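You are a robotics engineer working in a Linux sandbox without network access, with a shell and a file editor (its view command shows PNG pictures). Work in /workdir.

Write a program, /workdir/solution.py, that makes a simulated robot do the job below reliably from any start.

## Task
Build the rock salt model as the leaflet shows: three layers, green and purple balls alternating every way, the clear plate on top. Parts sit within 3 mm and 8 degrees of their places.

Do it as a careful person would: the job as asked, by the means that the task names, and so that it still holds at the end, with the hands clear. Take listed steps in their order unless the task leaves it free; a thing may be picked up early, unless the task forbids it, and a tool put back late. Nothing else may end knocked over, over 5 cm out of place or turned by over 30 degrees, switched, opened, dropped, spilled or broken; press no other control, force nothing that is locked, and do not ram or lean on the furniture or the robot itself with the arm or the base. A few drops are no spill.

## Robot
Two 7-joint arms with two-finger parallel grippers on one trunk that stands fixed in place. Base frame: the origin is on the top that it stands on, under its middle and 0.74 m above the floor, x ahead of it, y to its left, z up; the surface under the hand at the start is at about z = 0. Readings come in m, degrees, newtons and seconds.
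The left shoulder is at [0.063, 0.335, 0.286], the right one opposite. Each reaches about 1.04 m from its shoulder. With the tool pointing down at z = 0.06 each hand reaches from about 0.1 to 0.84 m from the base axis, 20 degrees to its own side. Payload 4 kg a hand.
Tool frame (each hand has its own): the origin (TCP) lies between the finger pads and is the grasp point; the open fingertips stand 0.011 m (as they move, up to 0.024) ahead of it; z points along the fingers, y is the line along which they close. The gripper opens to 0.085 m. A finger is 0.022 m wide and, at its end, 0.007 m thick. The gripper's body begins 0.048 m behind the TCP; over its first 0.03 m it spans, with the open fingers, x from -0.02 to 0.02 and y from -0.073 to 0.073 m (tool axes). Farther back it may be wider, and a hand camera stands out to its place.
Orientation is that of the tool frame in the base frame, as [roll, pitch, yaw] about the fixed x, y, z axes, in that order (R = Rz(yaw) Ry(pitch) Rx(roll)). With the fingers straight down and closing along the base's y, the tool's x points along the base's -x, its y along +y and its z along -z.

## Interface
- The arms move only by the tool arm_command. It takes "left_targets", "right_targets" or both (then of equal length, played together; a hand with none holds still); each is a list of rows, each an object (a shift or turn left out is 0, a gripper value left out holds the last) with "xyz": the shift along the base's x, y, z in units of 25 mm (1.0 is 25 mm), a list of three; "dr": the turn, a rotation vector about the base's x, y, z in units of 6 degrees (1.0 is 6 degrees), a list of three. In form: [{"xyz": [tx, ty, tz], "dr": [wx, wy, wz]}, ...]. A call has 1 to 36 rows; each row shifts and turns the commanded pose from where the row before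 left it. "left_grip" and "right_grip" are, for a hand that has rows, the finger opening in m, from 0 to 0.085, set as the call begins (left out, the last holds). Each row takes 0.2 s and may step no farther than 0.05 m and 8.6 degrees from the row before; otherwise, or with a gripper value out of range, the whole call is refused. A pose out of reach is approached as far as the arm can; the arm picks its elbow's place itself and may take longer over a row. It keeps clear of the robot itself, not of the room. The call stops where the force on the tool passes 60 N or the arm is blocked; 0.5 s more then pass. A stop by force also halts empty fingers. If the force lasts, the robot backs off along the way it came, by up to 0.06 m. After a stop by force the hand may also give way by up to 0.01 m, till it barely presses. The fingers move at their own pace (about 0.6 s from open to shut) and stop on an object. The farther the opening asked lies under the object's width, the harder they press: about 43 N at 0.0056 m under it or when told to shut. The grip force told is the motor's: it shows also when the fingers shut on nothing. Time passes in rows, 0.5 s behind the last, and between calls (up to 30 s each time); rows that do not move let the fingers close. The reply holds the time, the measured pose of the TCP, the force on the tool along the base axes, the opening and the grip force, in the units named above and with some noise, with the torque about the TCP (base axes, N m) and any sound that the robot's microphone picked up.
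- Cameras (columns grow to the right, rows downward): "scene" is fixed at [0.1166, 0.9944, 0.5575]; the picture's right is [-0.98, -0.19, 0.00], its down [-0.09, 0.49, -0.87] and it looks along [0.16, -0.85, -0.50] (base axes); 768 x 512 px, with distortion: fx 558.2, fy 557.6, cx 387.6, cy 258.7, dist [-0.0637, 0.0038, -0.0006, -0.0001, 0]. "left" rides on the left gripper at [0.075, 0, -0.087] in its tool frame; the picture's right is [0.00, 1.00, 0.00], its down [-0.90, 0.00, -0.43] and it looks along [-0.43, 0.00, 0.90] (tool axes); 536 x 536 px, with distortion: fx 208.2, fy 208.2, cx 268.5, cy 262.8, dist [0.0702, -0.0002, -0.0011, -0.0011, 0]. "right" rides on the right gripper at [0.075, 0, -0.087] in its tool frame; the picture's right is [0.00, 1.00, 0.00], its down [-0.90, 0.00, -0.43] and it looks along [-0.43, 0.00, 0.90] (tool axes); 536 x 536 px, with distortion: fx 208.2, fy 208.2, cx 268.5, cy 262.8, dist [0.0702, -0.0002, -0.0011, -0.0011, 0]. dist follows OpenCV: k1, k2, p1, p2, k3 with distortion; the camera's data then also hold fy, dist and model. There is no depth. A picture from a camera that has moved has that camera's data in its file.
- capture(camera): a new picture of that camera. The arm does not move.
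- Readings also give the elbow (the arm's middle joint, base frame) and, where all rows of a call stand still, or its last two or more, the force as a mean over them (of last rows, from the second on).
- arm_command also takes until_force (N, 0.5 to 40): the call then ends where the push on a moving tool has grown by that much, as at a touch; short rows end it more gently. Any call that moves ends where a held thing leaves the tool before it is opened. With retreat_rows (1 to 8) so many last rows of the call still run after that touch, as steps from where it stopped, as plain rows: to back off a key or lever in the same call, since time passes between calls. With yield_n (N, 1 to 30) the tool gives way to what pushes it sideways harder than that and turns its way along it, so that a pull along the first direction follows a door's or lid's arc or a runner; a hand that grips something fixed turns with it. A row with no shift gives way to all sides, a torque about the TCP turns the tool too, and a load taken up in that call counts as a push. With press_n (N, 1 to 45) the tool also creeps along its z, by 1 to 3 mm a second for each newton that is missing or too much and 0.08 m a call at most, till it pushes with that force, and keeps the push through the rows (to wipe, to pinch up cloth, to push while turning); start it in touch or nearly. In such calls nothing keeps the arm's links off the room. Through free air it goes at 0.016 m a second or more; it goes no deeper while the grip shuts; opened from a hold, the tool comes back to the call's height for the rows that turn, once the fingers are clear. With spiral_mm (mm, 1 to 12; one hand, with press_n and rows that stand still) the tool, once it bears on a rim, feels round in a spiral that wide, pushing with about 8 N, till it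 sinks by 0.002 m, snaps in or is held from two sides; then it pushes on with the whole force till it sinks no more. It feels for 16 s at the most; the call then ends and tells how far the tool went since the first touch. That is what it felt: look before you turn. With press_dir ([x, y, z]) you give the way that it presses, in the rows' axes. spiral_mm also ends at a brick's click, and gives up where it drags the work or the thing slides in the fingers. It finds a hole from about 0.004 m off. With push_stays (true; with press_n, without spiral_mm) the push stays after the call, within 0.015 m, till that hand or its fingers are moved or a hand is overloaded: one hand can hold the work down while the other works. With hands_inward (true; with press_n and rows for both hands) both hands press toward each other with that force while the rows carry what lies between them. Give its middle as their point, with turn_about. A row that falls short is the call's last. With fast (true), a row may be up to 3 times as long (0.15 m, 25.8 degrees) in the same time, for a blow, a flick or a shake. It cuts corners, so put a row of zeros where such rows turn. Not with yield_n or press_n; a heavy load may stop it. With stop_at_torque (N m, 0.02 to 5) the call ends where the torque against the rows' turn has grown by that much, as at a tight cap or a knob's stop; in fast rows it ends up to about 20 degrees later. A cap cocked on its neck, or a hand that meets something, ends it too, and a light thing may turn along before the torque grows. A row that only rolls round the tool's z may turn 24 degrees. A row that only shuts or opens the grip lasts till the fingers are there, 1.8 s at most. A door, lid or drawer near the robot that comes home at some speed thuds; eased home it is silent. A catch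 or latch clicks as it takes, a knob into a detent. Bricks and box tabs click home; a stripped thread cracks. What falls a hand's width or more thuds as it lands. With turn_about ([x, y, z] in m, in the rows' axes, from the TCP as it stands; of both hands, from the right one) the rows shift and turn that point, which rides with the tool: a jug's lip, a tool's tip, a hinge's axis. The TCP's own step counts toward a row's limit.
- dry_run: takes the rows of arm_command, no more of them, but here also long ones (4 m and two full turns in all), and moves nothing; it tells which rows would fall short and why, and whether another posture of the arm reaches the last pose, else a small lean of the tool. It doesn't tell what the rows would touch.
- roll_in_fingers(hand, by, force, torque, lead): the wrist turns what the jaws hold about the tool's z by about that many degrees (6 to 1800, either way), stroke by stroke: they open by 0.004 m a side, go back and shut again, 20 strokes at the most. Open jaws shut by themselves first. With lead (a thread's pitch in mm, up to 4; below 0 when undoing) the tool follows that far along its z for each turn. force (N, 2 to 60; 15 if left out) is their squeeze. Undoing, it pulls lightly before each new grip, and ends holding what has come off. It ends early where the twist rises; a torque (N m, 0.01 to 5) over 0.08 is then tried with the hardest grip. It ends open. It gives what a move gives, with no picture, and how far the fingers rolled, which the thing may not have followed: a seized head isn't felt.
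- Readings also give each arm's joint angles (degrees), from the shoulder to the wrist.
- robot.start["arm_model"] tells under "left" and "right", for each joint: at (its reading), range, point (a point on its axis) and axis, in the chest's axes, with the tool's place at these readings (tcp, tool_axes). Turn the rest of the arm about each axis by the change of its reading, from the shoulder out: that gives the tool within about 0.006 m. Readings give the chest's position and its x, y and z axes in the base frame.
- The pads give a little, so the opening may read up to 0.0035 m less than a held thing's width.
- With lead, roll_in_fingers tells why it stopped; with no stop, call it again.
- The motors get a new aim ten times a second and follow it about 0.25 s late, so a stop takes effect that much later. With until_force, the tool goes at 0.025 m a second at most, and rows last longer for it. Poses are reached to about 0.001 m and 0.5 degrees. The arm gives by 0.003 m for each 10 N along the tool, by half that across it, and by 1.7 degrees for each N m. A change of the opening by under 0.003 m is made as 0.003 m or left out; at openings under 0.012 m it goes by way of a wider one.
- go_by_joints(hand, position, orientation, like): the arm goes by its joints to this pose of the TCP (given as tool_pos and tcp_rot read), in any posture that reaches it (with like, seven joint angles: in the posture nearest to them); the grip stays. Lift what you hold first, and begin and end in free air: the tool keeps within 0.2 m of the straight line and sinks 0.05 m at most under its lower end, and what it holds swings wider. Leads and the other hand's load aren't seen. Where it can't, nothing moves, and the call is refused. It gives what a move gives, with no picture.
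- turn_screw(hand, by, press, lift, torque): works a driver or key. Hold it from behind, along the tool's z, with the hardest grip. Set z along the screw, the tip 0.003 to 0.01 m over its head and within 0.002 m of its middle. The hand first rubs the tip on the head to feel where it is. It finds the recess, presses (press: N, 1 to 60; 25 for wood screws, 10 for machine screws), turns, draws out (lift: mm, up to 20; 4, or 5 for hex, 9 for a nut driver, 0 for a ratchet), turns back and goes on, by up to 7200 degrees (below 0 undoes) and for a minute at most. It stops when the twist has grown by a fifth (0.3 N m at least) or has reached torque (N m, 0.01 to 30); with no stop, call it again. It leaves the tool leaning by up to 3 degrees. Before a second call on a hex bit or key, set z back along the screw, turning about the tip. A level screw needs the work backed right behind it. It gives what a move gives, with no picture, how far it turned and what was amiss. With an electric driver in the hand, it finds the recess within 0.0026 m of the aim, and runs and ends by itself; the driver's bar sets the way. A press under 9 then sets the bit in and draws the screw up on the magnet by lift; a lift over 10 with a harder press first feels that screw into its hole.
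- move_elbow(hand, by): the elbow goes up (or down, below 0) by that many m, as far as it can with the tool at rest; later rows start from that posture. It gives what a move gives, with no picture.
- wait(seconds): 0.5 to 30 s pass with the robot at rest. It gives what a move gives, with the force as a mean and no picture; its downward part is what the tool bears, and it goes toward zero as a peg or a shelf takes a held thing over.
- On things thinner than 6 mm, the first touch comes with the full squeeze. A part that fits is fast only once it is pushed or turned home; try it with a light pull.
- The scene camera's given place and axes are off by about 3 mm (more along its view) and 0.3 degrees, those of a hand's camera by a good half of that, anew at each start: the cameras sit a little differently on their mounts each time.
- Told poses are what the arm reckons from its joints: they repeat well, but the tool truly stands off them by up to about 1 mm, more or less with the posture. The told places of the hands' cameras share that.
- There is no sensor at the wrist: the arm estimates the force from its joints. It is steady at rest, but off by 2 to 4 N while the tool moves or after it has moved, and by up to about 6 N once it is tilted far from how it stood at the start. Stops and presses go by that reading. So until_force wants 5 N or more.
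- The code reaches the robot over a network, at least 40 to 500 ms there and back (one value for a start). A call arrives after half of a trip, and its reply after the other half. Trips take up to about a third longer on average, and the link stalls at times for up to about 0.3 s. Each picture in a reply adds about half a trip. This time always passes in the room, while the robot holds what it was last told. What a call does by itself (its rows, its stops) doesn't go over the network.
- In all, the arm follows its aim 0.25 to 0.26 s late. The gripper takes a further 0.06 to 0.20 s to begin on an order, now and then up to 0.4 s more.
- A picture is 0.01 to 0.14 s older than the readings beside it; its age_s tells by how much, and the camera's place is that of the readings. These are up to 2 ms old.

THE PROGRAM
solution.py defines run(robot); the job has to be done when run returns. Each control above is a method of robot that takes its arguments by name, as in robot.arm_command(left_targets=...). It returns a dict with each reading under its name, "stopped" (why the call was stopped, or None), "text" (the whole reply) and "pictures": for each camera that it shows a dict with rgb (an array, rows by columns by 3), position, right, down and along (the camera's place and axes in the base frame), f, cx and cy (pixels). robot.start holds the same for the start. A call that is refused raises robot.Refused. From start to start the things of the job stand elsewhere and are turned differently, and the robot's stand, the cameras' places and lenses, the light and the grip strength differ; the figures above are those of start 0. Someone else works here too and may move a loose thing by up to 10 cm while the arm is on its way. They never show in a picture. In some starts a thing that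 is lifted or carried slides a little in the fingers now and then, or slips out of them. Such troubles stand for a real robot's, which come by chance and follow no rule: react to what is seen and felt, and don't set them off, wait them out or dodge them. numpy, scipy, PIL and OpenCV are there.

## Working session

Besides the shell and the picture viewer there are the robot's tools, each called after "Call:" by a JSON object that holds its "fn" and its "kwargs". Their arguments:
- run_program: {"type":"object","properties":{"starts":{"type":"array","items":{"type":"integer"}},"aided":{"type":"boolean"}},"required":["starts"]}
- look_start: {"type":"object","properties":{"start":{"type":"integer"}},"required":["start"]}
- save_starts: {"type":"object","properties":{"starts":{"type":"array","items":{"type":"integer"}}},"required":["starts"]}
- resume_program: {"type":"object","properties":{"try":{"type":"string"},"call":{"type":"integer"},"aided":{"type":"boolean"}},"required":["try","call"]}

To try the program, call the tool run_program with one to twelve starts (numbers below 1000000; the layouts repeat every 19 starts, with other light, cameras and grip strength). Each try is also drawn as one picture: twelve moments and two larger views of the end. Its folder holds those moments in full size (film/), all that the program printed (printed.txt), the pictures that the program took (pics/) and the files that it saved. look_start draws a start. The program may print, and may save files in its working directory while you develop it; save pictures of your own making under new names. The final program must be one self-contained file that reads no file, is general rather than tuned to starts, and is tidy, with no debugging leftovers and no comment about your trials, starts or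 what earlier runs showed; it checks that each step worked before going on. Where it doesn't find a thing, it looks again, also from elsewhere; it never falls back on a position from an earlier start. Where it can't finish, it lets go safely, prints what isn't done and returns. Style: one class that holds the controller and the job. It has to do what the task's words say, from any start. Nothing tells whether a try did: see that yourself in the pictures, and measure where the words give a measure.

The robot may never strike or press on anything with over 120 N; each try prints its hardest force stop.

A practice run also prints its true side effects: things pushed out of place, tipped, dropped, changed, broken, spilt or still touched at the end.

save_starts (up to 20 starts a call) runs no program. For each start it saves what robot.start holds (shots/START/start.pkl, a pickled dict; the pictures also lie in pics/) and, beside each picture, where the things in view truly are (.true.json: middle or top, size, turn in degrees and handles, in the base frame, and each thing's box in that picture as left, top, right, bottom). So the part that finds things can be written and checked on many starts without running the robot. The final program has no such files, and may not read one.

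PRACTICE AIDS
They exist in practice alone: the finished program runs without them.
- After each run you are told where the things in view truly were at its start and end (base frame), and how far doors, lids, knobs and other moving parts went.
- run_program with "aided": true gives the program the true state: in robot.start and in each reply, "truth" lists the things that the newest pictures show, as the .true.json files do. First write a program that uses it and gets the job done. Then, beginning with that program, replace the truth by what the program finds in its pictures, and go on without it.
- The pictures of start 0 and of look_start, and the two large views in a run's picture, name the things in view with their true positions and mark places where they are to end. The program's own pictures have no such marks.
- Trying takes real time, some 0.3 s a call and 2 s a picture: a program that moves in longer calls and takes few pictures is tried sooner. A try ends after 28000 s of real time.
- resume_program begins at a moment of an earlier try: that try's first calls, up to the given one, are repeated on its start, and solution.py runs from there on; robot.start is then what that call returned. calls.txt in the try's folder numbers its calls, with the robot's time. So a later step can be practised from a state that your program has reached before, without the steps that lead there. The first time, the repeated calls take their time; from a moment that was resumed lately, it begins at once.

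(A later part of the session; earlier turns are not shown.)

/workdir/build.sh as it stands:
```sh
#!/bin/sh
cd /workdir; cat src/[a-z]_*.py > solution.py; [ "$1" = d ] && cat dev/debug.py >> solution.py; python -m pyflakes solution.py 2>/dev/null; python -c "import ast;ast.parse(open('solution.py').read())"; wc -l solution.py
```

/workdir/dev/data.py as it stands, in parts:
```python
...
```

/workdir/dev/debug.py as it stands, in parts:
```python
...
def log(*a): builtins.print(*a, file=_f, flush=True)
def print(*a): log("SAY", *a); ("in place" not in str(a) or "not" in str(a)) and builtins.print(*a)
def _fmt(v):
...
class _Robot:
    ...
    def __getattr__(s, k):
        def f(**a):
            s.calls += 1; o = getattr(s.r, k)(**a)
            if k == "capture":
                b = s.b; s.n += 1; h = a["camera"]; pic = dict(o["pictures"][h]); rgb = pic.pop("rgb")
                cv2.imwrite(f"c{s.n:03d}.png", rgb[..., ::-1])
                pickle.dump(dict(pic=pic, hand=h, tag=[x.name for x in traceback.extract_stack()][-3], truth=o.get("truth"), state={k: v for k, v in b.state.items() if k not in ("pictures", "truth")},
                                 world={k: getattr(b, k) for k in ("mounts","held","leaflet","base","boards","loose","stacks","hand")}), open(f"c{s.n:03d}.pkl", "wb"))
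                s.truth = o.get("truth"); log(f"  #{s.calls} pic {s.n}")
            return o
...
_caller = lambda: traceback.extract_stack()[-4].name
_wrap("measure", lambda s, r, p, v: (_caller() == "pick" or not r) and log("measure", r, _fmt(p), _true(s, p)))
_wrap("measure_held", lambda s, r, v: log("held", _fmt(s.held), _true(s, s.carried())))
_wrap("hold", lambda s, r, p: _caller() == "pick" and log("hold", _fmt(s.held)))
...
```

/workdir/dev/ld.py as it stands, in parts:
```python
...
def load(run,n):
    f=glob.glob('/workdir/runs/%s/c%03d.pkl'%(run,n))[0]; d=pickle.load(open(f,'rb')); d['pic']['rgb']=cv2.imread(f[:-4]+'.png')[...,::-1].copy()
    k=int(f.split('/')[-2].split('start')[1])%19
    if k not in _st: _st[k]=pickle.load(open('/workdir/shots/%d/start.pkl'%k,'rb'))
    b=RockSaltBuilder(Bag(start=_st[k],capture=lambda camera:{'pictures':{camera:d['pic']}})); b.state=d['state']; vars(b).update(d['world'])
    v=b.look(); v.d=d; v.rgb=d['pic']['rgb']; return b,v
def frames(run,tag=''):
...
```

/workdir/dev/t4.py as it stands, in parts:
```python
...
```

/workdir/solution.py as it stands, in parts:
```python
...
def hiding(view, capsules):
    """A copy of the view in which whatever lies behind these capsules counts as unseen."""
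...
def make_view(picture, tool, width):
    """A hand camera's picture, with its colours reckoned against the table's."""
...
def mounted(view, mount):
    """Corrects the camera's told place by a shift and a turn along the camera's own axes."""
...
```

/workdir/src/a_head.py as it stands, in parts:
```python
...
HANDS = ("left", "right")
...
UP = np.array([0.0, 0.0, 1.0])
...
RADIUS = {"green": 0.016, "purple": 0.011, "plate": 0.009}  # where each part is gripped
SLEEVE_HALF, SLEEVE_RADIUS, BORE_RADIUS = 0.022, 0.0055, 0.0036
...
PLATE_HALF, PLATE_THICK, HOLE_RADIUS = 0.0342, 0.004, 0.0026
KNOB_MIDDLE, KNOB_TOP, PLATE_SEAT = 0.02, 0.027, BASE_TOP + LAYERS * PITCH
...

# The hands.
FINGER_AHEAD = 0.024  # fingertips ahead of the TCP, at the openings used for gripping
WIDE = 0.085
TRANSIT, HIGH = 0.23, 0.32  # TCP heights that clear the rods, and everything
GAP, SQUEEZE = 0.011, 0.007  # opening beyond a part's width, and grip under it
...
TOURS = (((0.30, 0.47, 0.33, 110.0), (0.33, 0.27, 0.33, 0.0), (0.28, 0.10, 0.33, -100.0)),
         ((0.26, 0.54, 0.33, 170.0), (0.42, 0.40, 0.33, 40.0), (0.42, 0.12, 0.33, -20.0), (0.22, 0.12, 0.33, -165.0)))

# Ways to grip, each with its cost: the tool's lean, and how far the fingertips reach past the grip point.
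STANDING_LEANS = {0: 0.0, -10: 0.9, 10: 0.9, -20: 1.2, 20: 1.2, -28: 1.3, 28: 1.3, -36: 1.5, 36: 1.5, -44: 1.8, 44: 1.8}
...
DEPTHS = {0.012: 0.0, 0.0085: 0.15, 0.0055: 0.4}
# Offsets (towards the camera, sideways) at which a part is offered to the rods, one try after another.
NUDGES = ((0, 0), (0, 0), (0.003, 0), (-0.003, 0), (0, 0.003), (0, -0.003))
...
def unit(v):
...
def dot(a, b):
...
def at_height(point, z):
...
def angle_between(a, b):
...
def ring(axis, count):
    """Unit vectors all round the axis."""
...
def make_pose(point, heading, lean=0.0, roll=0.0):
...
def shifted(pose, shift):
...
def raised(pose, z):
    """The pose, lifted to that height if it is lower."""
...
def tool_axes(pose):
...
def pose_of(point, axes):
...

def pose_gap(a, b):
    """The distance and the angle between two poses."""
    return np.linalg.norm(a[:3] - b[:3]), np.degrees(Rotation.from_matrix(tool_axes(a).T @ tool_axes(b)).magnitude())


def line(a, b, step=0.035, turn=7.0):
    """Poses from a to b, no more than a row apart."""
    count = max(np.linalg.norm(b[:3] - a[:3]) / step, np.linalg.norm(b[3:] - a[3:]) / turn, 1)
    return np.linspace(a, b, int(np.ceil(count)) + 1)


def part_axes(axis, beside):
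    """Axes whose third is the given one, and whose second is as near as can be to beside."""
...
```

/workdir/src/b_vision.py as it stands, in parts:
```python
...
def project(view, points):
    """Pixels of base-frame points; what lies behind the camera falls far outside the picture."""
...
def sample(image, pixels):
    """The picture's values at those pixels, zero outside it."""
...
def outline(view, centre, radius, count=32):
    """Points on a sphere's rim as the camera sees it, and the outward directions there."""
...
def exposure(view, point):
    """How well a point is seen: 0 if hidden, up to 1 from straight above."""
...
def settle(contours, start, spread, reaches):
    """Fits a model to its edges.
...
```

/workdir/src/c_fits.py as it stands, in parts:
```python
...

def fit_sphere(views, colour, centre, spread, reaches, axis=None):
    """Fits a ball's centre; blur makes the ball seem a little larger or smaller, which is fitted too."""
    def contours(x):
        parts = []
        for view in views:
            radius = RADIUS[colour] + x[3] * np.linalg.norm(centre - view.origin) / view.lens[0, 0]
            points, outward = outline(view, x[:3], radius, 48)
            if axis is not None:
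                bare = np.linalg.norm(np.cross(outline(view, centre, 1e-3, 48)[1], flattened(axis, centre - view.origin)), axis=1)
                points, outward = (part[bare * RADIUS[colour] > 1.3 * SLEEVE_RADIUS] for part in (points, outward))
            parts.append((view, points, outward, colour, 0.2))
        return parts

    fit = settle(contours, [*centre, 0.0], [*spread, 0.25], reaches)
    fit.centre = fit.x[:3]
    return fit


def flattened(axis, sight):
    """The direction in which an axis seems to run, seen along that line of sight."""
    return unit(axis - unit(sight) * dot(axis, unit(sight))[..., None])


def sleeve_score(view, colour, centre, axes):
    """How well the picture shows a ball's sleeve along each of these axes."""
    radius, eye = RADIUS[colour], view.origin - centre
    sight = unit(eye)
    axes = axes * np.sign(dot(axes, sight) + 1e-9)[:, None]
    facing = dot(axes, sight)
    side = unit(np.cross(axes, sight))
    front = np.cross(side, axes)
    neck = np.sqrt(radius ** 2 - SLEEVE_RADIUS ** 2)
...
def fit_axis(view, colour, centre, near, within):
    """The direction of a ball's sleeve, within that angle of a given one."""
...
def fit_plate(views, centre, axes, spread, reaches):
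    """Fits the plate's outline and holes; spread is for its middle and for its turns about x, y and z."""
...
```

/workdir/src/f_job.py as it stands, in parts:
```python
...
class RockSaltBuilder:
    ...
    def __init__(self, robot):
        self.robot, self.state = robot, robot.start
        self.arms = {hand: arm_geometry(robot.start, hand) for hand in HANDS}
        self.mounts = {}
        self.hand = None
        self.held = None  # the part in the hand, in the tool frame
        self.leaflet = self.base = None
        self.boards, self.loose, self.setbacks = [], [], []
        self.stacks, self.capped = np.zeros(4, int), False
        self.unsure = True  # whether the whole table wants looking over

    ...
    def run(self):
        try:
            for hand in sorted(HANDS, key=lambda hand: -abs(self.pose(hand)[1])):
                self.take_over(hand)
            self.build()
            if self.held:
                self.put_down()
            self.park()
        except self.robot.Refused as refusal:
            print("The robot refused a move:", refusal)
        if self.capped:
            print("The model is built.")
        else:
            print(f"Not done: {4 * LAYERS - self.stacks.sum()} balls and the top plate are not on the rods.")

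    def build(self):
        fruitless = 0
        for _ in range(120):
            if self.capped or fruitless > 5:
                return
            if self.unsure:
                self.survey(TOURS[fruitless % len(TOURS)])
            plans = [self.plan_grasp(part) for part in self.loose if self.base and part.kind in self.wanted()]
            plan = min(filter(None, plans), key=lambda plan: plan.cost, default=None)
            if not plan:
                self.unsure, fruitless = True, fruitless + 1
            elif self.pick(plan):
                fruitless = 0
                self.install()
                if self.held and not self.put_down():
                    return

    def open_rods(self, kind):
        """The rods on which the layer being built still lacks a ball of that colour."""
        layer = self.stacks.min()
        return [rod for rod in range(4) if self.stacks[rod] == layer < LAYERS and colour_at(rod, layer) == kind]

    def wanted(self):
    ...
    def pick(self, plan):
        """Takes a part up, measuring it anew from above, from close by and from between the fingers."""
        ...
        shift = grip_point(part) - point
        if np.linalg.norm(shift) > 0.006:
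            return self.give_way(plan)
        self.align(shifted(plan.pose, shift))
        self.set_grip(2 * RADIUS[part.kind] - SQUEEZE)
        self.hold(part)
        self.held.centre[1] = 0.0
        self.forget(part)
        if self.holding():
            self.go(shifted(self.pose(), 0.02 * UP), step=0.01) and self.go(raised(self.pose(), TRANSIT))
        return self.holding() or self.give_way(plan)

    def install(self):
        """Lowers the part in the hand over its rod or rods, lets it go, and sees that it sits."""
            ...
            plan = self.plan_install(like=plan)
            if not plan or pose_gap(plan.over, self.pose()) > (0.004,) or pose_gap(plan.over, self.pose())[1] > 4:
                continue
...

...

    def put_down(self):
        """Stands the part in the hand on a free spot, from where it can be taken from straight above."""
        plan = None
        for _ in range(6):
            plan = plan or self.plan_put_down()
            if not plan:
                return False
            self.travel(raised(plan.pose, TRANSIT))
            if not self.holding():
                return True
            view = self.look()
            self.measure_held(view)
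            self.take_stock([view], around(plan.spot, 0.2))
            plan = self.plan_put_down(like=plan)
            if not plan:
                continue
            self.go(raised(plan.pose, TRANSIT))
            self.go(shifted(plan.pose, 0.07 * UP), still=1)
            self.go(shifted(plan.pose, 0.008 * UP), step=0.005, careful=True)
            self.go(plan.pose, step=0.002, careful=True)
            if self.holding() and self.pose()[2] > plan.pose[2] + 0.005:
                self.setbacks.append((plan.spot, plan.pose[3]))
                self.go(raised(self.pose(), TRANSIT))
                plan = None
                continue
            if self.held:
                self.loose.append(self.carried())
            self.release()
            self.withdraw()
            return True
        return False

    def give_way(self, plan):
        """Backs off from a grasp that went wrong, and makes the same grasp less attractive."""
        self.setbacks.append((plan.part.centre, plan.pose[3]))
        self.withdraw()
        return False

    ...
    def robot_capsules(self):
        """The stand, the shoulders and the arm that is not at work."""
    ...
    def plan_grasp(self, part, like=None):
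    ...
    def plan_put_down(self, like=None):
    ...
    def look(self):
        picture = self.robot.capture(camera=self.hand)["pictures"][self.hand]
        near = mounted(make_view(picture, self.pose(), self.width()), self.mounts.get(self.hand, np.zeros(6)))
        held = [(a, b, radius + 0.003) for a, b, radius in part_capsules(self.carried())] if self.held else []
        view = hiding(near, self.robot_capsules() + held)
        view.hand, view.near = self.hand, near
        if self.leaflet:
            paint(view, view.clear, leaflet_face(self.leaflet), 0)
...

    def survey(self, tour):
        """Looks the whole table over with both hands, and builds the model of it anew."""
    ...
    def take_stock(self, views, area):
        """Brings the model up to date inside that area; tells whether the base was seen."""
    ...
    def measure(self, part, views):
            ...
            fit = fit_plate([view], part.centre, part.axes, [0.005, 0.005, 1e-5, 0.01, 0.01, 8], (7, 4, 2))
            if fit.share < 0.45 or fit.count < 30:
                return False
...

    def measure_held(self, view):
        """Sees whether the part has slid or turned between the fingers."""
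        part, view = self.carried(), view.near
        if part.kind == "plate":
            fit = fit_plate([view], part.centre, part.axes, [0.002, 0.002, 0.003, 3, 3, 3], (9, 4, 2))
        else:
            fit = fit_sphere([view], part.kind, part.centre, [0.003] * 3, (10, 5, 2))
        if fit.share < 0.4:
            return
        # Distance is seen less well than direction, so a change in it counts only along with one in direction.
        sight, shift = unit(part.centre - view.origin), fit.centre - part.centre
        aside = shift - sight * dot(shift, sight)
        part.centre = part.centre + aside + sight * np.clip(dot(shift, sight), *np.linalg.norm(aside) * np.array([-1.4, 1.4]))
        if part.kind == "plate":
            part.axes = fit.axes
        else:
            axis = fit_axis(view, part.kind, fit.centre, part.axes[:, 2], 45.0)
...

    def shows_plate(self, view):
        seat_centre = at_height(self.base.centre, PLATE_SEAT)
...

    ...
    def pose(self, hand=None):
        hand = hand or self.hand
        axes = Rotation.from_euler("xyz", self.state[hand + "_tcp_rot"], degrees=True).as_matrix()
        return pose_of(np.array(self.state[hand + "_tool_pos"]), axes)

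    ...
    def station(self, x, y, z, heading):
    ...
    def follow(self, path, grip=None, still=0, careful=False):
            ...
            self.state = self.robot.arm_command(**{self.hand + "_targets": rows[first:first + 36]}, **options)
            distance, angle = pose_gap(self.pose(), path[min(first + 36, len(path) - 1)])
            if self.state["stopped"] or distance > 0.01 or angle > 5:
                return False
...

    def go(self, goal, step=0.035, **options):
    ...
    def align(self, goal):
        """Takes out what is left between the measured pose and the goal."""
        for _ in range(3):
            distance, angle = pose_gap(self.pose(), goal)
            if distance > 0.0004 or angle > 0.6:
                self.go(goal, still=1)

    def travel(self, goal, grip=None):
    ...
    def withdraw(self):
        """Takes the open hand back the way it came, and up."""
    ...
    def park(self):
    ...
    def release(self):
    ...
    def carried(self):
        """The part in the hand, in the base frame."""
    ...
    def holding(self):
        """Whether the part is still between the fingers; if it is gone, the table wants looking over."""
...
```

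View /tmp/a.png

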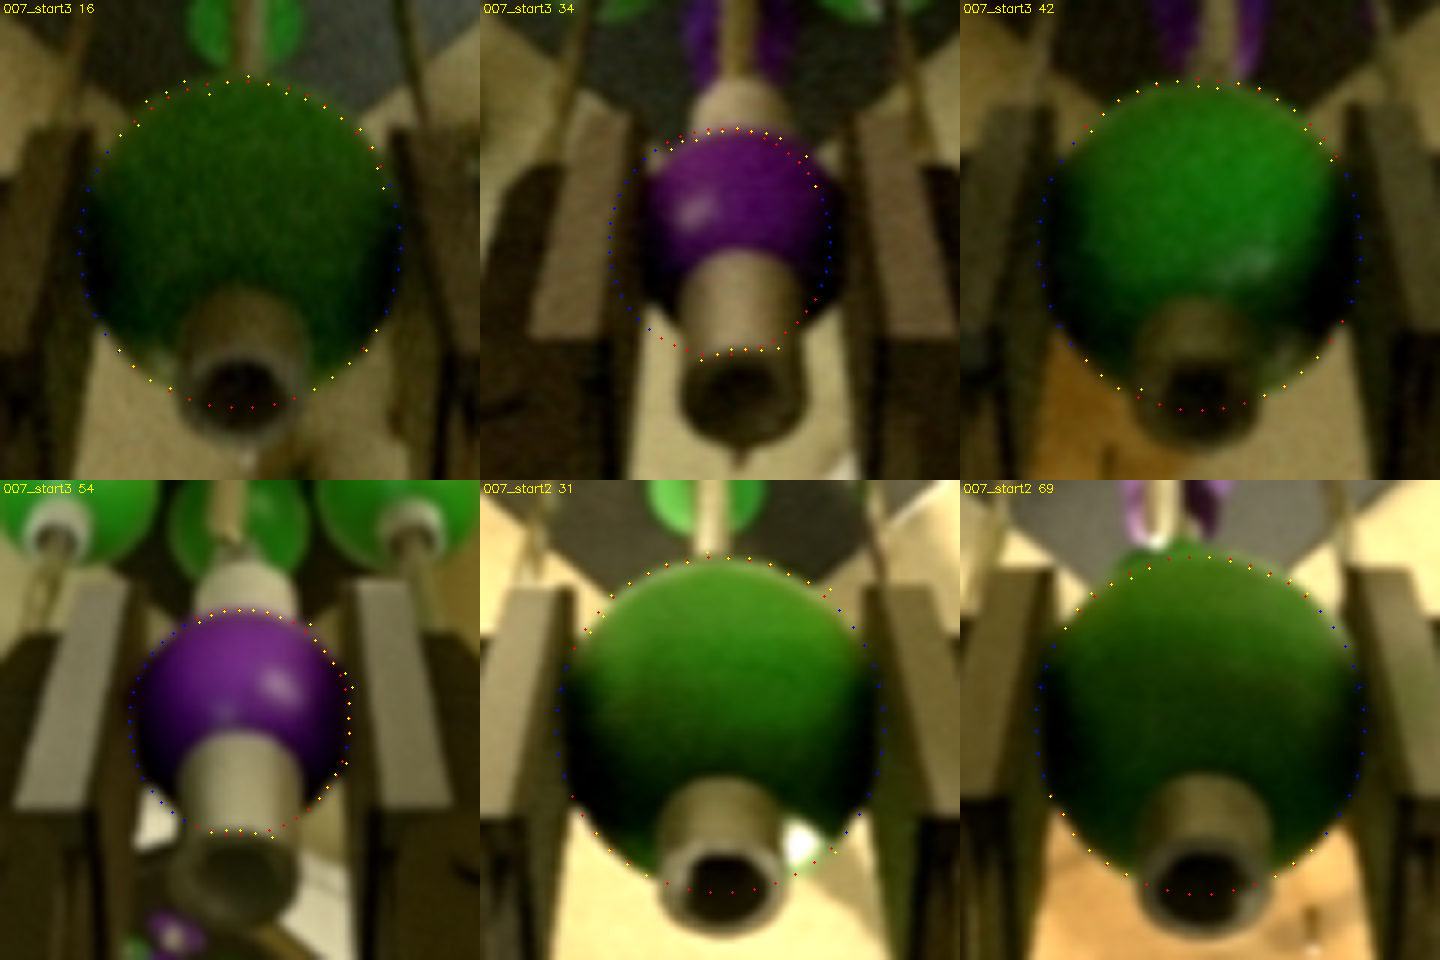

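```bash
cd /workdir && cat > dev/thr.py <<'EOF'
import re,sys,numpy as np
np.set_printoptions(precision=1,suppress=True)
num=lambda s:np.array(list(map(float,re.findall(r'-?\d+\.?\d*',s))))
for run in sys.argv[1:]:
    held=None;rows=[]
    for l in open(f'/workdir/runs/{run}/log.txt').readlines()[:900]:
        if l.startswith('held'): held=l; first=True
        m=re.search(r'([lr]) c \d+ \[(.*?)\] err \[(.*?)\] \[(.*?)\] F \[(.*?)\]',l)
        if m and held and first:
            first=False;p=num(m[2]);a=np.radians(p[3]);R=np.array([[np.cos(a),np.sin(a),0],[-np.sin(a),np.cos(a),0],[0,0,1]])
            if p[2]>0.1: print(run[4:],m[1],held[11:17],num(held.split('centre=')[1].split(']')[0])*1000,'err',R@num(m[3]),'F',R@num(m[5]),'FAIL' if 'FAIL' in l else '')
EOF
python dev/thr.py 007_start3 007_start2 | head -20
```

```text
start3 r green  [ 1.1 -1.  13.3] err [-2.   0.4 -0.3] F [-5.4 -2.2  0.6] 
start3 r green  [-0.4 -1.3 16.8] err [-1.2  0.4  0.6] F [-4.6 -0.8  0.3] 
start3 r purple [-2.8 -0.7 12.3] err [-1.1 -0.1 -0.1] F [-2.3  1.3  0.4] 
start3 r purple [-0.1  0.9 14. ] err [-2.3 -0.1 34.6] F [-4.6  1.4 -1.3] FAIL
start3 r green  [-2.4 -0.7 12.1] err [-0.2  0.5 -1. ] F [-2.6 -1.8 -0.7] 
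start3 l green  [-0.8  0.3 12.3] err [-0.  -0.2 -0.2] F [1.  0.1 0.2] 
start3 l purple [-0.3 -0.1 13.4] err [-0.3 -0.  -1.6] F [0.5 0.8 0.4] 
start3 l purple [-1.8 -1.1 12.2] err [-0.5  0.3  0.5] F [-0.9 -0.5  0.6] FAIL
start3 l green  [ 1.5  0.1 12.8] err [ 0.7 -0.2 -0.8] F [ 0.7  0.2 -0.6] 
start3 l purple [-1.4  0.  13.4] err [-0.5  0.2  0.1] F [ 0.8 -1.2  0.3] 
start3 l purple [ 0.4  0.1 12.8] err [-0.6  0.2  0.5] F [-2.5  0.4  0.9] 
start3 r green  [-0.9 -1.2 14.3] err [-1.6  0.5 37.6] F [-3.8  0.5  0.9] FAIL
start3 r plate  [ 5.   1.1 33.7] err [-0.3  0.7  0.4] F [0.4 0.7 2. ] 
start2 l purple [ 1.3  0.3 16.7] err [-0.  -0.5 -0.1] F [ 1.4 -1.2  0.6] 
start2 l purple [-0.8  0.6 12.9] err [-0.4  0.2  1.5] F [-2.9  0.2  1.4] 
start2 l green  [-0.1  0.1 11.8] err [-0.2  0.3  0.5] F [ 0.6 -0.8  0.1] 
start2 l green  [-0.4  0.3 12.8] err [-0.8  0.1 -1.4] F [-2.6 -2.4  1.2] 
start2 l green  [-0.6 -0.1 12.1] err [ 0.5 -1.7 25.4] F [ 1.6 -3.  -0.5] FAIL
start2 l green  [-0.9  0.3 15.8] err [-0.1 -0.2 79.5] F [-0.9  2.   0.7] FAIL
start2 l green  [-0.9  0.3 15.9] err [ 0.   0.1 79.6] F [-0.1  0.8  2. ] FAIL
```

```bash
cd /workdir && cat > dev/t2.py <<'EOF'
from ld import *
out={}
for run in ('007_start3','007_start2'):
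  for r,n in frames(run,'pick'):
    b,v=load(r,n)
    for t in v.d['truth']:
        if 'ball' not in t['name'] or t['tilt'] not in (0,180): continue
        c=np.array(t['centre']); col=t['name'].split()[0]; d=np.linalg.norm(c-v.origin)
        if d>0.33 or exposure(v,c)<0.75 or c[2]>0.04: continue
        def contours(x):
            radius=RADIUS[col]+x[3]*d/208
            p,o=outline(v,x[:3],radius,48)
            bare=np.linalg.norm(np.cross(outline(v,c,1e-3,48)[1],flattened(UP,c-v.origin)),axis=1)*RADIUS[col]>1.3*SLEEVE_RADIUS
            return [(v,p[bare],o[bare],col,0.2)]
        f=settle(contours,[*c,0],[0.003,0.003,1e-5,2],(6,3,2))
        if f.share>0.7: out.setdefault((run,col,0 if d<0.15 else 1 if d<0.23 else 2),[]).append(f.x[3])
for k in sorted(out): print(k,len(out[k]),np.mean(out[k]).round(2),np.std(out[k]).round(2))
EOF
python dev/t2.py
```

```text
('007_start2', 'green', 0) 11 -0.35 0.1
('007_start2', 'green', 1) 11 -0.43 0.1
('007_start2', 'green', 2) 13 -0.36 0.08
('007_start2', 'purple', 0) 7 -0.26 0.05
('007_start2', 'purple', 1) 19 -0.23 0.13
('007_start2', 'purple', 2) 20 -0.19 0.11
('007_start3', 'green', 0) 8 -0.66 0.32
('007_start3', 'green', 1) 8 -0.72 0.11
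('007_start3', 'green', 2) 10 -0.5 0.11
('007_start3', 'purple', 0) 8 -0.39 0.16
('007_start3', 'purple', 1) 10 -0.41 0.07
('007_start3', 'purple', 2) 12 -0.19 0.1
```

```bash
cd /workdir && python - <<'EOF'
s=open('src/c_fits.py').read()
s=s.replace('''"""Fits a ball's centre; blur makes the ball seem a little larger or smaller, which is fitted too."""''','''"""Fits a ball's centre; blur makes the ball seem a little smaller, and by how much is fitted too."""''')
s=s.replace("fit = settle(contours, [*centre, 0.0], [*spread, 0.25], reaches)","fit = settle(contours, [*centre, -0.35], [*spread, 0.2], reaches)")
s+='''

def shows_knob(view, centre, axes):
    """Whether a dark knob stands out against the plate that has this middle."""
    knob = centre + axes[:, 2] * KNOB_MIDDLE + ring(axes[:, 2], 12) * 0.7 * RADIUS["plate"]
    sheet = centre + ring(axes[:, 2], 24) * 0.8 * PLATE_HALF
    dark, around = (sample(view.tint["dark"], project(view, points)) for points in (knob, sheet))
    return np.percentile(dark, 60) - np.percentile(around, 35) > 0.3


def fit_held(view, part):
    """The part between the fingers as the picture shows it, or None; view and part are in the tool frame."""
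    if part.kind != "plate":
        view.tint = {**view.tint, part.kind: view.tint[part.kind] + 0.25 * np.maximum(view.tint["dark"], 0)}
    best, lead = None, 1.0
    for slide in SLIDES:
        if part.kind == "plate":
            fit = fit_plate([view], part.centre + slide, part.axes, [0.002, 0.001, 0.003, 3, 3, 3], (9, 4, 2))
        else:
            fit = fit_sphere([view], part.kind, part.centre + slide, [0.002, 0.001, 0.003], (7, 4, 2), part.axes[:, 2])
        if fit.share > 0.4 and (not best or fit.count > lead * best.count):
            best, lead = fit, 1.25 if not np.any(slide) else 1.0
    return best
'''
open('src/c_fits.py','w').write(s)
s=open('src/a_head.py').read()
s=s.replace('''# Offsets (towards''','''# Where a part is sought between the fingers, from where it was last seen (tool frame).
SLIDES = np.array([[0, 0, 0], [0, 0, 7], [0, 0, 14], [0, 0, -7], [-7, 0, 0], [7, 0, 0]]) / 1000
# Offsets (towards''')
open('src/a_head.py','w').write(s)
s=open('src/f_job.py').read()
a=s.index('    def measure_held'); b=s.index('    def shows_plate')
s=s[:a]+'''    def measure_held(self, view):
        """Sees whether the part has slid or turned between the fingers."""
        part, pose = self.held, self.pose()
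        axes = tool_axes(pose).T
        view = Bag(**{**vars(view.near), "origin": axes @ (view.origin - pose[:3]), "axes": axes @ view.axes})
        fit = fit_held(Bag(**vars(view)), part)
        if fit and part.kind == "plate":
            part.centre, part.axes = fit.centre, fit.axes
        elif fit:
            part.centre = fit.centre
            axis = fit_axis(view, part.kind, fit.centre, part.axes[:, 2], 45.0)
            if angle_between(axis, part.axes[:, 2]) > 4:
                part.axes = part_axes(axis, part.axes[:, 1])
        return fit

'''+s[b:]
s=s.replace("if fit.share < 0.45 or fit.count < 30:","if fit.share < 0.5 or fit.count < 30 or not shows_knob(view, fit.centre, fit.axes):")
open('src/f_job.py','w').write(s)
EOF
python - <<'EOF'
s=open('/workdir/dev/t4.py').read()
a=s.index("    raw="); 
s=s[:a]+'''    ax=b.held.axes[:,2].copy(); f=b.measure_held(v); e2=R.T@(b.carried().centre-T)*1000
    a=fit_axis(v.near,part.kind,b.carried().centre,part.axes[:,2],45.) if part.kind!='plate' else UP
    print(run[4:],n,v.hand[0],part.kind[:5],'prior',e0.round(1),'final',e2.round(1),'sh %.2f n %d'%(f.share,f.count) if f else None,'tilt',tb['tilt'],(np.degrees(R.T@a)[:2]).round(1))
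'''
open('/workdir/dev/t4.py','w').write(s)
EOF
python dev/t4.py 007_start3 007_start2; python dev/t3.py
```

```text
start3 16 r green prior [-2.4  1.4 -0.1] final [-1.7  0.5  1.1] sh 0.82 n 14 tilt 0 [ 1.9 -0. ]
start3 22 r green prior [-1.3  1.2  0.1] final [-1.  -0.1  0.4] sh 0.88 n 15 tilt 0 [0.9 0.7]
start3 28 r purpl prior [1.3 0.3 0.1] final [ 0.6 -3.   8.3] sh 0.62 n 8 tilt 0 [-33.5   8.4]
start3 34 r purpl prior [-2.4 -0.6  0.1] final [-0.8 -2.8  4.3] sh 0.42 n 5 tilt 0 [-14.5   7. ]
start3 42 r green prior [ 2.5  0.8 -0.1] final [ 0.9  0.1 -1.5] sh 0.81 n 13 tilt 1 [-0.3  0.2]
start3 48 l green prior [ 0.1 -0.4 -0. ] final [-0.3 -0.2  0.2] sh 0.88 n 15 tilt 1 [-0.3  0.9]
start3 54 l purpl prior [-1.8 -0.4 -0.2] final [-1.3 -0.3  0.5] sh 0.82 n 9 tilt 0 [0.9 1.5]
start3 60 l purpl prior [1.1 0.6 0.6] final [ 0.4 -0.3  0. ] sh 1.00 n 13 tilt 0 [1.7 1. ]
start3 66 l green prior [-1.5 -0.1 -0.1] final [-0.2  0.3  0.5] sh 0.78 n 14 tilt 0 [-0.2 -0.5]
start3 72 l purpl prior [ 1.8 -0.4 -0.1] final [ 1.2 -0.4 -1.2] sh 0.70 n 7 tilt 0 [0.6 2.3]
start3 82 l purpl prior [-1.3 -0.8 -0. ] final [-1.  -0.6  0.2] sh 0.55 n 6 tilt 0 [-1.8  0.9]
start3 93 r green prior [-1.4  0.8  0.7] final [-2.2  0.2  2.4] sh 0.82 n 14 tilt 180 [2.4 0.1]
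start3 100 r plate prior [-2.8 -1.8  0.5] final [-1.5 -0.8 -0.5] sh 0.58 n 63 tilt 0 [-9.5 -0.3]
start2 16 l purpl prior [-1.2  0.  -5.9] final [-2.1  0.8  0.5] sh 0.86 n 6 tilt 0 [ 2.2 -3.3]
start2 23 l purpl prior [-0.5 -0.6  0.1] final [-0.8  0.   0.2] sh 1.00 n 6 tilt 0 [-0.6  0.4]
start2 31 l green prior [-0.8  0.4  0.8] final [-1.2  0.5  0.7] sh 0.62 n 10 tilt 0 [1.2 0.7]
start2 37 l green prior [-1.  -0.5 -0.7] final [-1.  -0.2 -0.3] sh 1.00 n 15 tilt 0 [-0.8 -0.2]
start2 43 l green prior [0.5 0.9 0.4] final [0.  0.8 0.3] sh 0.81 n 13 tilt 1 [-0.5 -1.6]
start2 49 l green prior [ 0.1 -0.9 -0.1] final [-1.6 -0.6  0.9] sh 0.94 n 16 tilt 0 [1.4 0.2]
start2 59 l green prior [-0.3 -1.1 -0.2] final [-0.9 -0.6 -0.1] sh 0.93 n 14 tilt 1 [-0.1 -1.6]
start2 69 l green prior [-1.  -0.7  3.3] final [-1.3 -0.5  0.8] sh 0.93 n 14 tilt 0 [0.6 0.5]
start2 79 l green prior [-0.3 -0.7 -0.3] final [-1.  -0.5 -0. ] sh 1.00 n 15 tilt 0 [ 0.7 -1.1]
start2 89 l green prior [-0.7 -0.9 -0.3] final [-1.  -0.3  0.4] sh 1.00 n 15 tilt 0 [ 0.4 -0.2]
start2 99 l green prior [ 0.1 -0.8 -0.1] final [-0.5 -0.6  0.3] sh 0.93 n 14 tilt 0 [-0.1 -0.4]
005_start1 TRUE  True 0.69 [ 0.13 -0.46 -0.  ] sh 0.93 n 119
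006_start0 TRUE  True 1.00 [0.15 0.01 0.  ] sh 0.65 n 83
006_start10 TRUE  True 1.00 [ 0.05 -0.19 -0.  ] sh 0.88 n 112
006_start11 TRUE  True 1.00 [ 0.11  0.01 -0.  ] sh 0.80 n 103
006_start12 TRUE  True 1.00 [ 0.21 -0.32  0.  ] sh 0.82 n 105
006_start13 TRUE  True 0.95 [ 0.42 -0.38  0.  ] sh 0.93 n 119
006_start15 TRUE  True 1.00 [ 0.35 -0.3   0.  ] sh 0.78 n 100
006_start16 TRUE  True 0.33 [ 0.15 -0.44 -0.  ] sh 0.75 n 96
006_start18 TRUE  True 0.98 [ 0.23 -0.48  0.  ] sh 0.77 n 98
006_start2 TRUE  True 1.00 [ 0.4  -0.34  0.  ] sh 0.85 n 109
006_start3 TRUE  True 1.00 [ 0.3  -0.38  0.  ] sh 0.85 n 109
006_start5 TRUE  True 1.00 [ 0.14 -0.19 -0.  ] sh 0.77 n 98
006_start9 TRUE  True 1.00 [ 0.4  -0.36  0.  ] sh 0.82 n 105
```

```bash
cd /workdir && python - <<'EOF'
s=open('src/c_fits.py').read()
a=s.index('def fit_sphere'); b=s.index('def sleeve_score')
s=s[:a]+'''def fit_sphere(views, colour, centre, spread, reaches, axis=None):
    """Fits a ball's centre; blur makes the ball seem a little smaller, and by how much is fitted too."""
    bare = [... if axis is None else beside_sleeve(view, colour, centre, axis) for view in views]

    def contours(x):
        parts = []
        for view, keep in zip(views, bare):
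            radius = RADIUS[colour] + x[3] * np.linalg.norm(centre - view.origin) / view.lens[0, 0]
            points, outward = outline(view, x[:3], radius, RIM_POINTS)
            parts.append((view, points[keep], outward[keep], colour, 0.2))
        return parts

    fit = settle(contours, [*centre, -0.35], [*spread, 0.2], reaches)
    fit.centre = fit.x[:3]
    return fit


def beside_sleeve(view, colour, centre, axis):
    """Which points of a ball's outline are not hidden by the nearer end of its sleeve."""
    points = outline(view, centre, RADIUS[colour], RIM_POINTS)[0]
    spine = centre + np.sign(dot(axis, view.origin - centre)) * axis * np.linspace(0, SLEEVE_HALF, 8)[:, None]
    gaps = np.linalg.norm(np.cross(unit(points - view.origin)[:, None], spine - view.origin), axis=-1)
    return gaps.min(1) > 1.15 * SLEEVE_RADIUS


'''+s[b:]
s=s.replace("if fit.share > 0.4 and (not best or fit.count > lead * best.count):","if fit.share > 0.5 and fit.count >= 10 and (not best or fit.count > lead * best.count):")
s=s.replace("best, lead = fit, 1.25 if not np.any(slide) else 1.0","best, lead = fit, 1.0 if slide.any() else 1.3")
open('src/c_fits.py','w').write(s)
s=open('src/a_head.py').read()
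s=s.replace('''# The hands.''','''RIM_POINTS = 64  # places at which a ball's outline is sought

# The hands.''')
open('src/a_head.py','w').write(s)
EOF
grep -n flattened src/*.py; python dev/t4.py 007_start3 007_start2
```

```text
start3 16 r green prior [-2.4  1.4 -0.1] final [-1.6  0.4  1. ] sh 0.72 n 23 tilt 0 [ 1.7 -0. ]
start3 22 r green prior [-1.3  1.2  0.1] final [-1.2 -0.1  0.6] sh 0.88 n 30 tilt 0 [0.9 0.7]
start3 28 r purpl prior [1.3 0.3 0.1] final [-0.4 -0.3  0.3] sh 0.92 n 22 tilt 0 [-0.4 -0.3]
start3 34 r purpl prior [-2.4 -0.6  0.1] final [-1.4 -0.1  1. ] sh 0.89 n 17 tilt 0 [-1.2  0. ]
start3 42 r green prior [ 2.5  0.8 -0.1] final [ 1.   0.1 -1.4] sh 0.71 n 22 tilt 1 [-0.3  0.2]
start3 48 l green prior [ 0.1 -0.4 -0. ] final [-0.3 -0.1  0.2] sh 0.91 n 29 tilt 1 [-0.6  0.9]
start3 54 l purpl prior [-1.8 -0.4 -0.2] final [-1.2 -0.2  0.4] sh 0.93 n 27 tilt 0 [-0.9  0.7]
start3 60 l purpl prior [1.1 0.6 0.6] final [-0.1 -0.2  0.4] sh 0.97 n 28 tilt 0 [1.7 1. ]
start3 66 l green prior [-1.5 -0.1 -0.1] final [-0.   0.3  0.3] sh 0.62 n 20 tilt 0 [-0.3 -0.3]
start3 72 l purpl prior [ 1.8 -0.4 -0.1] final [ 0.8 -0.3 -0.6] sh 0.81 n 22 tilt 0 [0.  2.1]
start3 82 l purpl prior [-1.3 -0.8 -0. ] final [-0.9 -0.8 -0. ] sh 0.78 n 21 tilt 0 [-1.1  1.2]
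start3 93 r green prior [-1.4  0.8  0.7] final [-1.8  0.2  2. ] sh 0.88 n 28 tilt 180 [2.4 0.1]
start3 100 r plate prior [-2.8 -1.8  0.5] final [-1.5 -0.8 -0.5] sh 0.58 n 63 tilt 0 [-9.5 -0.3]
start2 16 l purpl prior [-1.2  0.  -5.9] final [ 0.7  0.3 -1.9] sh 0.77 n 17 tilt 0 [ 0.3 -1.6]
start2 23 l purpl prior [-0.5 -0.6  0.1] final [-1.3 -0.1  0.9] sh 0.96 n 22 tilt 0 [-0.4  0.5]
start2 31 l green prior [-0.8  0.4  0.8] final [-1.3  0.7  0. ] sh 0.78 n 25 tilt 0 [ 2.6 -0.5]
start2 37 l green prior [-1.  -0.5 -0.7] final [-0.8 -0.2 -0.5] sh 0.97 n 30 tilt 0 [-0.8 -0.2]
start2 43 l green prior [0.5 0.9 0.4] final [ 0.6  0.8 -0.2] sh 0.87 n 27 tilt 1 [-0.5 -1.6]
start2 49 l green prior [ 0.1 -0.9 -0.1] final [-1.7 -0.6  1. ] sh 0.88 n 29 tilt 0 [1.4 0.2]
start2 59 l green prior [-0.3 -1.1 -0.2] final [-1.2 -0.7  0.2] sh 0.94 n 29 tilt 1 [ 0.8 -1.2]
start2 69 l green prior [-1.  -0.7  3.3] final [-1.8 -0.5  1.3] sh 0.83 n 24 tilt 0 [0.8 0.7]
start2 79 l green prior [-0.3 -0.7 -0.3] final [-1.1 -0.6  0.1] sh 1.00 n 30 tilt 0 [ 0.4 -1. ]
start2 89 l green prior [-0.7 -0.9 -0.3] final [-1.3 -0.4  0.7] sh 0.90 n 28 tilt 0 [ 0.2 -0. ]
start2 99 l green prior [ 0.1 -0.8 -0.1] final [-0.9 -0.7  0.7] sh 0.94 n 29 tilt 0 [-0.  -0.1]
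```

```bash
cd /workdir && cat > dev/t2.py <<'EOF'
from ld import *
out={}
for run in ('007_start3',):
  for r,n in frames(run):
    b,v=load(r,n); p=b.pose(); R=tool_axes(p)
    out.setdefault(v.d['tag'],[]).append(np.r_[(R.T@(v.told[0]-p[:3])-[0.075,0,-0.087])*1000,Rotation.from_matrix(R.T@v.told[1]).as_rotvec(degrees=True)])
for k in sorted(out): print(k,len(out[k]),np.mean(out[k],0).round(2),np.std(out[k],0).round(2))
print(v.d['pic'].keys(), v.d['pic']['position'], v.d['pic']['along'])
EOF
python dev/t2.py
```

```text
calibrate 6 [  0.13  -0.06  -0.25 -19.99 -20.04  88.48] [0.68 0.54 0.09 0.03 0.02 0.03]
confirm 13 [  0.1   -0.11  -0.48 -19.95 -20.    88.47] [0.6  0.64 0.2  0.05 0.04 0.03]
install 17 [  0.38  -0.1   -0.44 -19.97 -20.    88.43] [0.68 0.68 0.25 0.05 0.04 0.14]
pick 45 [  0.03  -0.33  -0.53 -19.95 -20.    88.47] [0.64 0.63 0.27 0.05 0.05 0.04]
put_down 2 [  0.17   0.1    0.45 -20.03 -20.    88.45] [0.1  0.67 0.61 0.13 0.01 0.01]
survey 6 [  0.01  -0.17  -0.4  -19.99 -20.    88.47] [0.65 0.54 0.17 0.05 0.04 0.05]
thread 13 [  0.29  -0.15  -0.33 -19.97 -20.02  88.45] [0.66 0.61 0.25 0.04 0.04 0.04]
dict_keys(['position', 'right', 'down', 'along', 'f', 'cx', 'cy', 'fy', 'dist', 'model', 'age_s', 'rgb']) [0.25 0.16 0.3 ] [ 0.44 -0.37 -0.81]
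```

```bash
cd /workdir && cat > dev/t2.py <<'EOF'
from ld import *
for run in ('007_start3','007_start2','006_start0'):
 for h in HANDS:
  A=[];Y=[]
  for f in sorted(glob.glob('runs/%s/c*.pkl'%run)):
    d=pickle.load(open(f,'rb'))
    if d['hand']!=h: continue
    s=d['state']; R=Rotation.from_euler('xyz',s[h+'_tcp_rot'],degrees=True).as_matrix()
    A.append(np.c_[R,np.eye(3)]); Y.append((np.array(d['pic']['position'])-s[h+'_tool_pos']-R@[0.075,0,-0.087])*1000)
  if len(A)<3: continue
  Y=np.array(Y); x=np.linalg.lstsq(np.vstack(A+[0.01*np.eye(6)]),np.r_[Y.ravel(),np.zeros(6)],rcond=None)[0]; res=Y-np.array(A)@x
  print(run,h,len(A),'tool',x[:3],'base',x[3:],'res',res.std(0))
  if run=='007_start3' and h=='right': print(Y[:22].T.round(1))
print(repr(d['pic']['position']),s[h+'_tool_pos'])
EOF
python dev/t2.py
```

```text
007_start3 left 51 tool [ 0.1  -0.01  0.02] base [-0.51 -0.04  0.35] res [0.2  0.24 0.24]
007_start3 right 51 tool [ 0.06 -0.05 -0.26] base [-0.13  1.16  0.3 ] res [0.16 0.19 0.24]
[[ 0.  -0.1 -0.4 -0.4 -0.1 -0.1  0.1 -0.1 -0.2 -0.  -0.2 -0.2 -0.  -0.5 -0.1 -0.1 -0.1 -0.2  0.3  0.1 -0.2 -0.1]
 [ 1.1  1.2  1.   0.9  1.3  1.1  1.3  1.3  1.1  1.1  1.3  0.9  1.1  1.5  1.1  1.7  1.   1.   1.3  1.2  1.5  1. ]
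 [ 0.3  0.6  0.6  0.3  0.2  0.4  0.4  0.8  0.5  0.9 -0.   0.2  0.6  1.   0.4  0.2  0.4  0.5  0.5  0.9  0.9  0.5]]
007_start2 left 93 tool [0.05 0.02 0.28] base [ 0.22 -0.32  0.57] res [0.18 0.19 0.16]
007_start2 right 6 tool [ 0.05 -0.05  5.55] base [-0.77 -0.38  5.94] res [0.15 0.07 0.15]
006_start0 left 10 tool [ 0.01 -0.08 -1.53] base [ 0.15  0.65 -1.22] res [0.24 0.17 0.17]
006_start0 right 8 tool [ 0.09 -0.05  1.42] base [ 1.08 -0.35  1.94] res [0.25 0.11 0.29]
array([ 0.37, -0.12,  0.19]) [0.3718, -0.0453, 0.099]
```

```bash
cd /workdir && cat > dev/t2.py <<'EOF'
from ld import *
for k in range(19):
    s=pickle.load(open('shots/%d/start.pkl'%k,'rb')); o=[]
    for h in HANDS:
        R=Rotation.from_euler('xyz',s[h+'_tcp_rot'],degrees=True).as_matrix()
        o.append((np.array(s['pictures'][h]['position'])-s[h+'_tool_pos']-R@[0.075,0,-0.087])*1000)
    print(k,*o)
EOF
python dev/t2.py
```

```text
0 [0.25 0.37 0.43] [ 1.2 -0.3  0.5]
1 [-0.5 -0.3  0.3] [-0.9   0.87  0.5 ]
2 [ 0.3  -0.27  0.5 ] [-0.85 -0.73  0.43]
3 [-0.7 -0.2  0.2] [-0.3   1.07  0.5 ]
4 [-0.65 -0.15  0.13] [-0.4   0.87  0.4 ]
5 [ 0.2  -0.05  0.2 ] [-0.3  -0.85  0.5 ]
6 [0.25 0.45 0.43] [ 0.2 -0.9  0.5]
7 [-0.05  0.5   0.17] [ 0.9 -0.3  0.4]
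8 [-0.   -0.58  0.4 ] [-1.2   0.27  0.2 ]
9 [-0.2  0.8  0.4] [ 0.9  -0.15  0.7 ]
10 [-0.2 -0.3  0.1] [-0.9 -0.3  0.3]
11 [ 0.5 -0.6  0.2] [-1.05 -1.    0.13]
12 [-0.3  0.6  0. ] [0.9  0.06 0.3 ]
13 [-0.4  0.2  0.2] [0.6 0.7 0.3]
14 [0.3  0.27 0.4 ] [ 0.85 -1.16  0.77]
15 [-0.6  -0.67  0.2 ] [-0.9  0.4  0.7]
16 [0.3  0.47 0.2 ] [ 1.05 -0.71  0.63]
17 [ 0.25 -0.6   0.43] [-1.  -0.5  0.4]
18 [-0.45 -0.08  0.17] [-0.45  0.94  0.53]
```

```bash
cd /workdir && python - <<'EOF'
s=open('src/f_job.py').read()
def rep(a,b,n=1):
    global s
    assert s.count(a)==n,(a,s.count(a))
    s=s.replace(a,b)
rep('''        self.mounts = {}
''','''        self.biases = {hand: reading_bias(robot.start, hand) for hand in HANDS}
        self.mounts = {}
''')
rep('''        axes = Rotation.from_euler("xyz", self.state[hand + "_tcp_rot"], degrees=True).as_matrix()
        return pose_of(np.array(self.state[hand + "_tool_pos"]), axes)''','''        return shifted(read_pose(self.state, hand), self.biases[hand])''')
rep('''            if self.held:
                self.put_down()
            self.park()''','''            self.park()''')
a=s.index('    def build(self):'); b=s.index('    def open_rods')
s=s[:a]+'''    def build(self):
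        idle = 0  # rounds since a part last went on the rods
        while not self.capped and idle < PATIENCE:
            placed = self.stacks.sum()
            if self.unsure:
                self.survey(TOURS[idle % len(TOURS)])
            plans = [self.plan_grasp(part) for part in self.loose if part.kind in self.wanted()]
            plan = min(filter(None, plans), key=lambda plan: plan.cost, default=None)
            if not plan:
                self.unsure, idle = True, idle + 2
            elif self.pick(plan):
                self.install()
                self.put_down()
            idle = 0 if self.stacks.sum() > placed else idle + 1

'''+s[b:]
rep('''        if self.holding():
            self.go(shifted(self.pose(), 0.02 * UP), step=0.01) and self.go(raised(self.pose(), TRANSIT))
''','''        if self.holding() and self.go(shifted(self.pose(), 0.02 * UP), step=0.01):
            self.go(raised(self.pose(), TRANSIT))
''')
rep('''            if not plan or pose_gap(plan.over, self.pose()) > (0.004,) or pose_gap(plan.over, self.pose())[1] > 4:''','''            if not plan or not near(plan.over, self.pose(), 0.004, 4.0):''')
a=s.index('    def put_down(self):'); b=s.index('    def give_way')
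s=s[:a]+'''    def put_down(self):
        """Stands what is still in the hand on a free spot, from where it can be taken from straight above."""
        for spare in reversed(range(6)):
            plan = self.held and self.plan_put_down()
            if not plan:
                break
            self.travel(raised(plan.pose, TRANSIT))
            if not self.holding():
                return
            view = self.look()
            self.measure_held(view)
            self.take_stock([view], around(plan.spot, 0.2))
            plan = self.plan_put_down(like=plan)
            if plan and (self.lower(plan.pose) or not spare):
                self.loose += [self.carried()] if self.held else []
                self.release()
                return self.withdraw()
            if plan:
                self.setbacks.append((plan.spot, plan.pose[3]))
                self.go(raised(self.pose(), TRANSIT))
        if self.held:
            self.travel(self.station(*TOURS[0][0]))
            self.lower(make_pose(at_height(self.pose(), 0.04), self.pose()[3]))
            self.release()
            self.withdraw()
            self.unsure = True

    def lower(self, pose):
        """Brings the part straight down to that pose; tells whether nothing was in its way."""
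        self.go(raised(pose, TRANSIT))
        if (self.go(shifted(pose, 0.07 * UP), still=1)
                and self.go(shifted(pose, 0.008 * UP), step=0.005, careful=True)):
            self.go(pose, step=0.002, careful=True)
        return not self.holding() or self.pose()[2] < pose[2] + 0.005

'''+s[b:]
rep('''            distance, angle = pose_gap(self.pose(), path[min(first + 36, len(path) - 1)])
            if self.state["stopped"] or distance > 0.01 or angle > 5:''','''            if self.state["stopped"] or not near(self.pose(), path[min(first + 36, len(path) - 1)], 0.01, 5.0):''')
rep('''        for _ in range(3):
            distance, angle = pose_gap(self.pose(), goal)
            if distance > 0.0004 or angle > 0.6:
''','''        for tolerance in (0.0006, 0.001):
            if not near(self.pose(), goal, tolerance, 0.7):
''')
rep('''        near = mounted(make_view(''','''        close = mounted(make_view(''')
rep('''hiding(near, self.robot_capsules() + held)''','''hiding(close, self.robot_capsules() + held)''')
rep('''self.hand, near
''','''self.hand, close
''')
open('src/f_job.py','w').write(s)

s=open('src/a_head.py').read()
a=s.index('def pose_gap'); b=s.index('def line(')
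s=s[:a]+'''def near(a, b, distance, angle):
    """Whether two poses lie within that distance and that angle of each other."""
    turn = Rotation.from_matrix(tool_axes(a).T @ tool_axes(b)).magnitude()
    return np.linalg.norm(a[:3] - b[:3]) <= distance and np.degrees(turn) <= angle


def read_pose(state, hand):
    axes = Rotation.from_euler("xyz", state[hand + "_tcp_rot"], degrees=True).as_matrix()
    return pose_of(np.array(state[hand + "_tool_pos"]), axes)


def reading_bias(state, hand):
    """The small shift that brings a hand's readings into line with the told places of its camera."""
    pose = read_pose(state, hand)
    return np.clip(state["pictures"][hand]["position"] - pose[:3] - tool_axes(pose) @ CAMERA_PLACE, -0.002, 0.002)


'''+s[b:]
rep('''WIDE = 0.085
''','''CAMERA_PLACE = np.array([0.075, 0.0, -0.087])
WIDE = 0.085
''')
rep('''# Ways to grip''','''PATIENCE = 14  # rounds without progress after which the job is given up

# Ways to grip''')
open('src/a_head.py','w').write(s)

s=open('dev/debug.py').read()
rep('''            s.calls += 1;''','''            if s.n > 260: raise RuntimeError("picture budget")
            s.calls += 1;''')
rep('''log("held", _fmt(s.held),''','''log("held", _fmt(s.held), "sh %.2f n %d" % (r.share, r.count) if r else "UNSEEN",''')
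rep('''(_caller() == "pick" or not r) and''','''(_caller() == "pick") and''')
open('dev/debug.py','w').write(s)
s=open('dev/ld.py').read()
rep("vars(b).update(d['world'])","vars(b).update(d['world']); b.biases=d['world'].get('biases') or {h:np.zeros(3) for h in HANDS}")
open('dev/ld.py','w').write(s)
EOF
sed -i 's/("mounts","held"/("mounts","biases","held"/' dev/debug.py; ./build.sh d; grep -n "pose_gap" solution.py
```

```text
1481 solution.py
```

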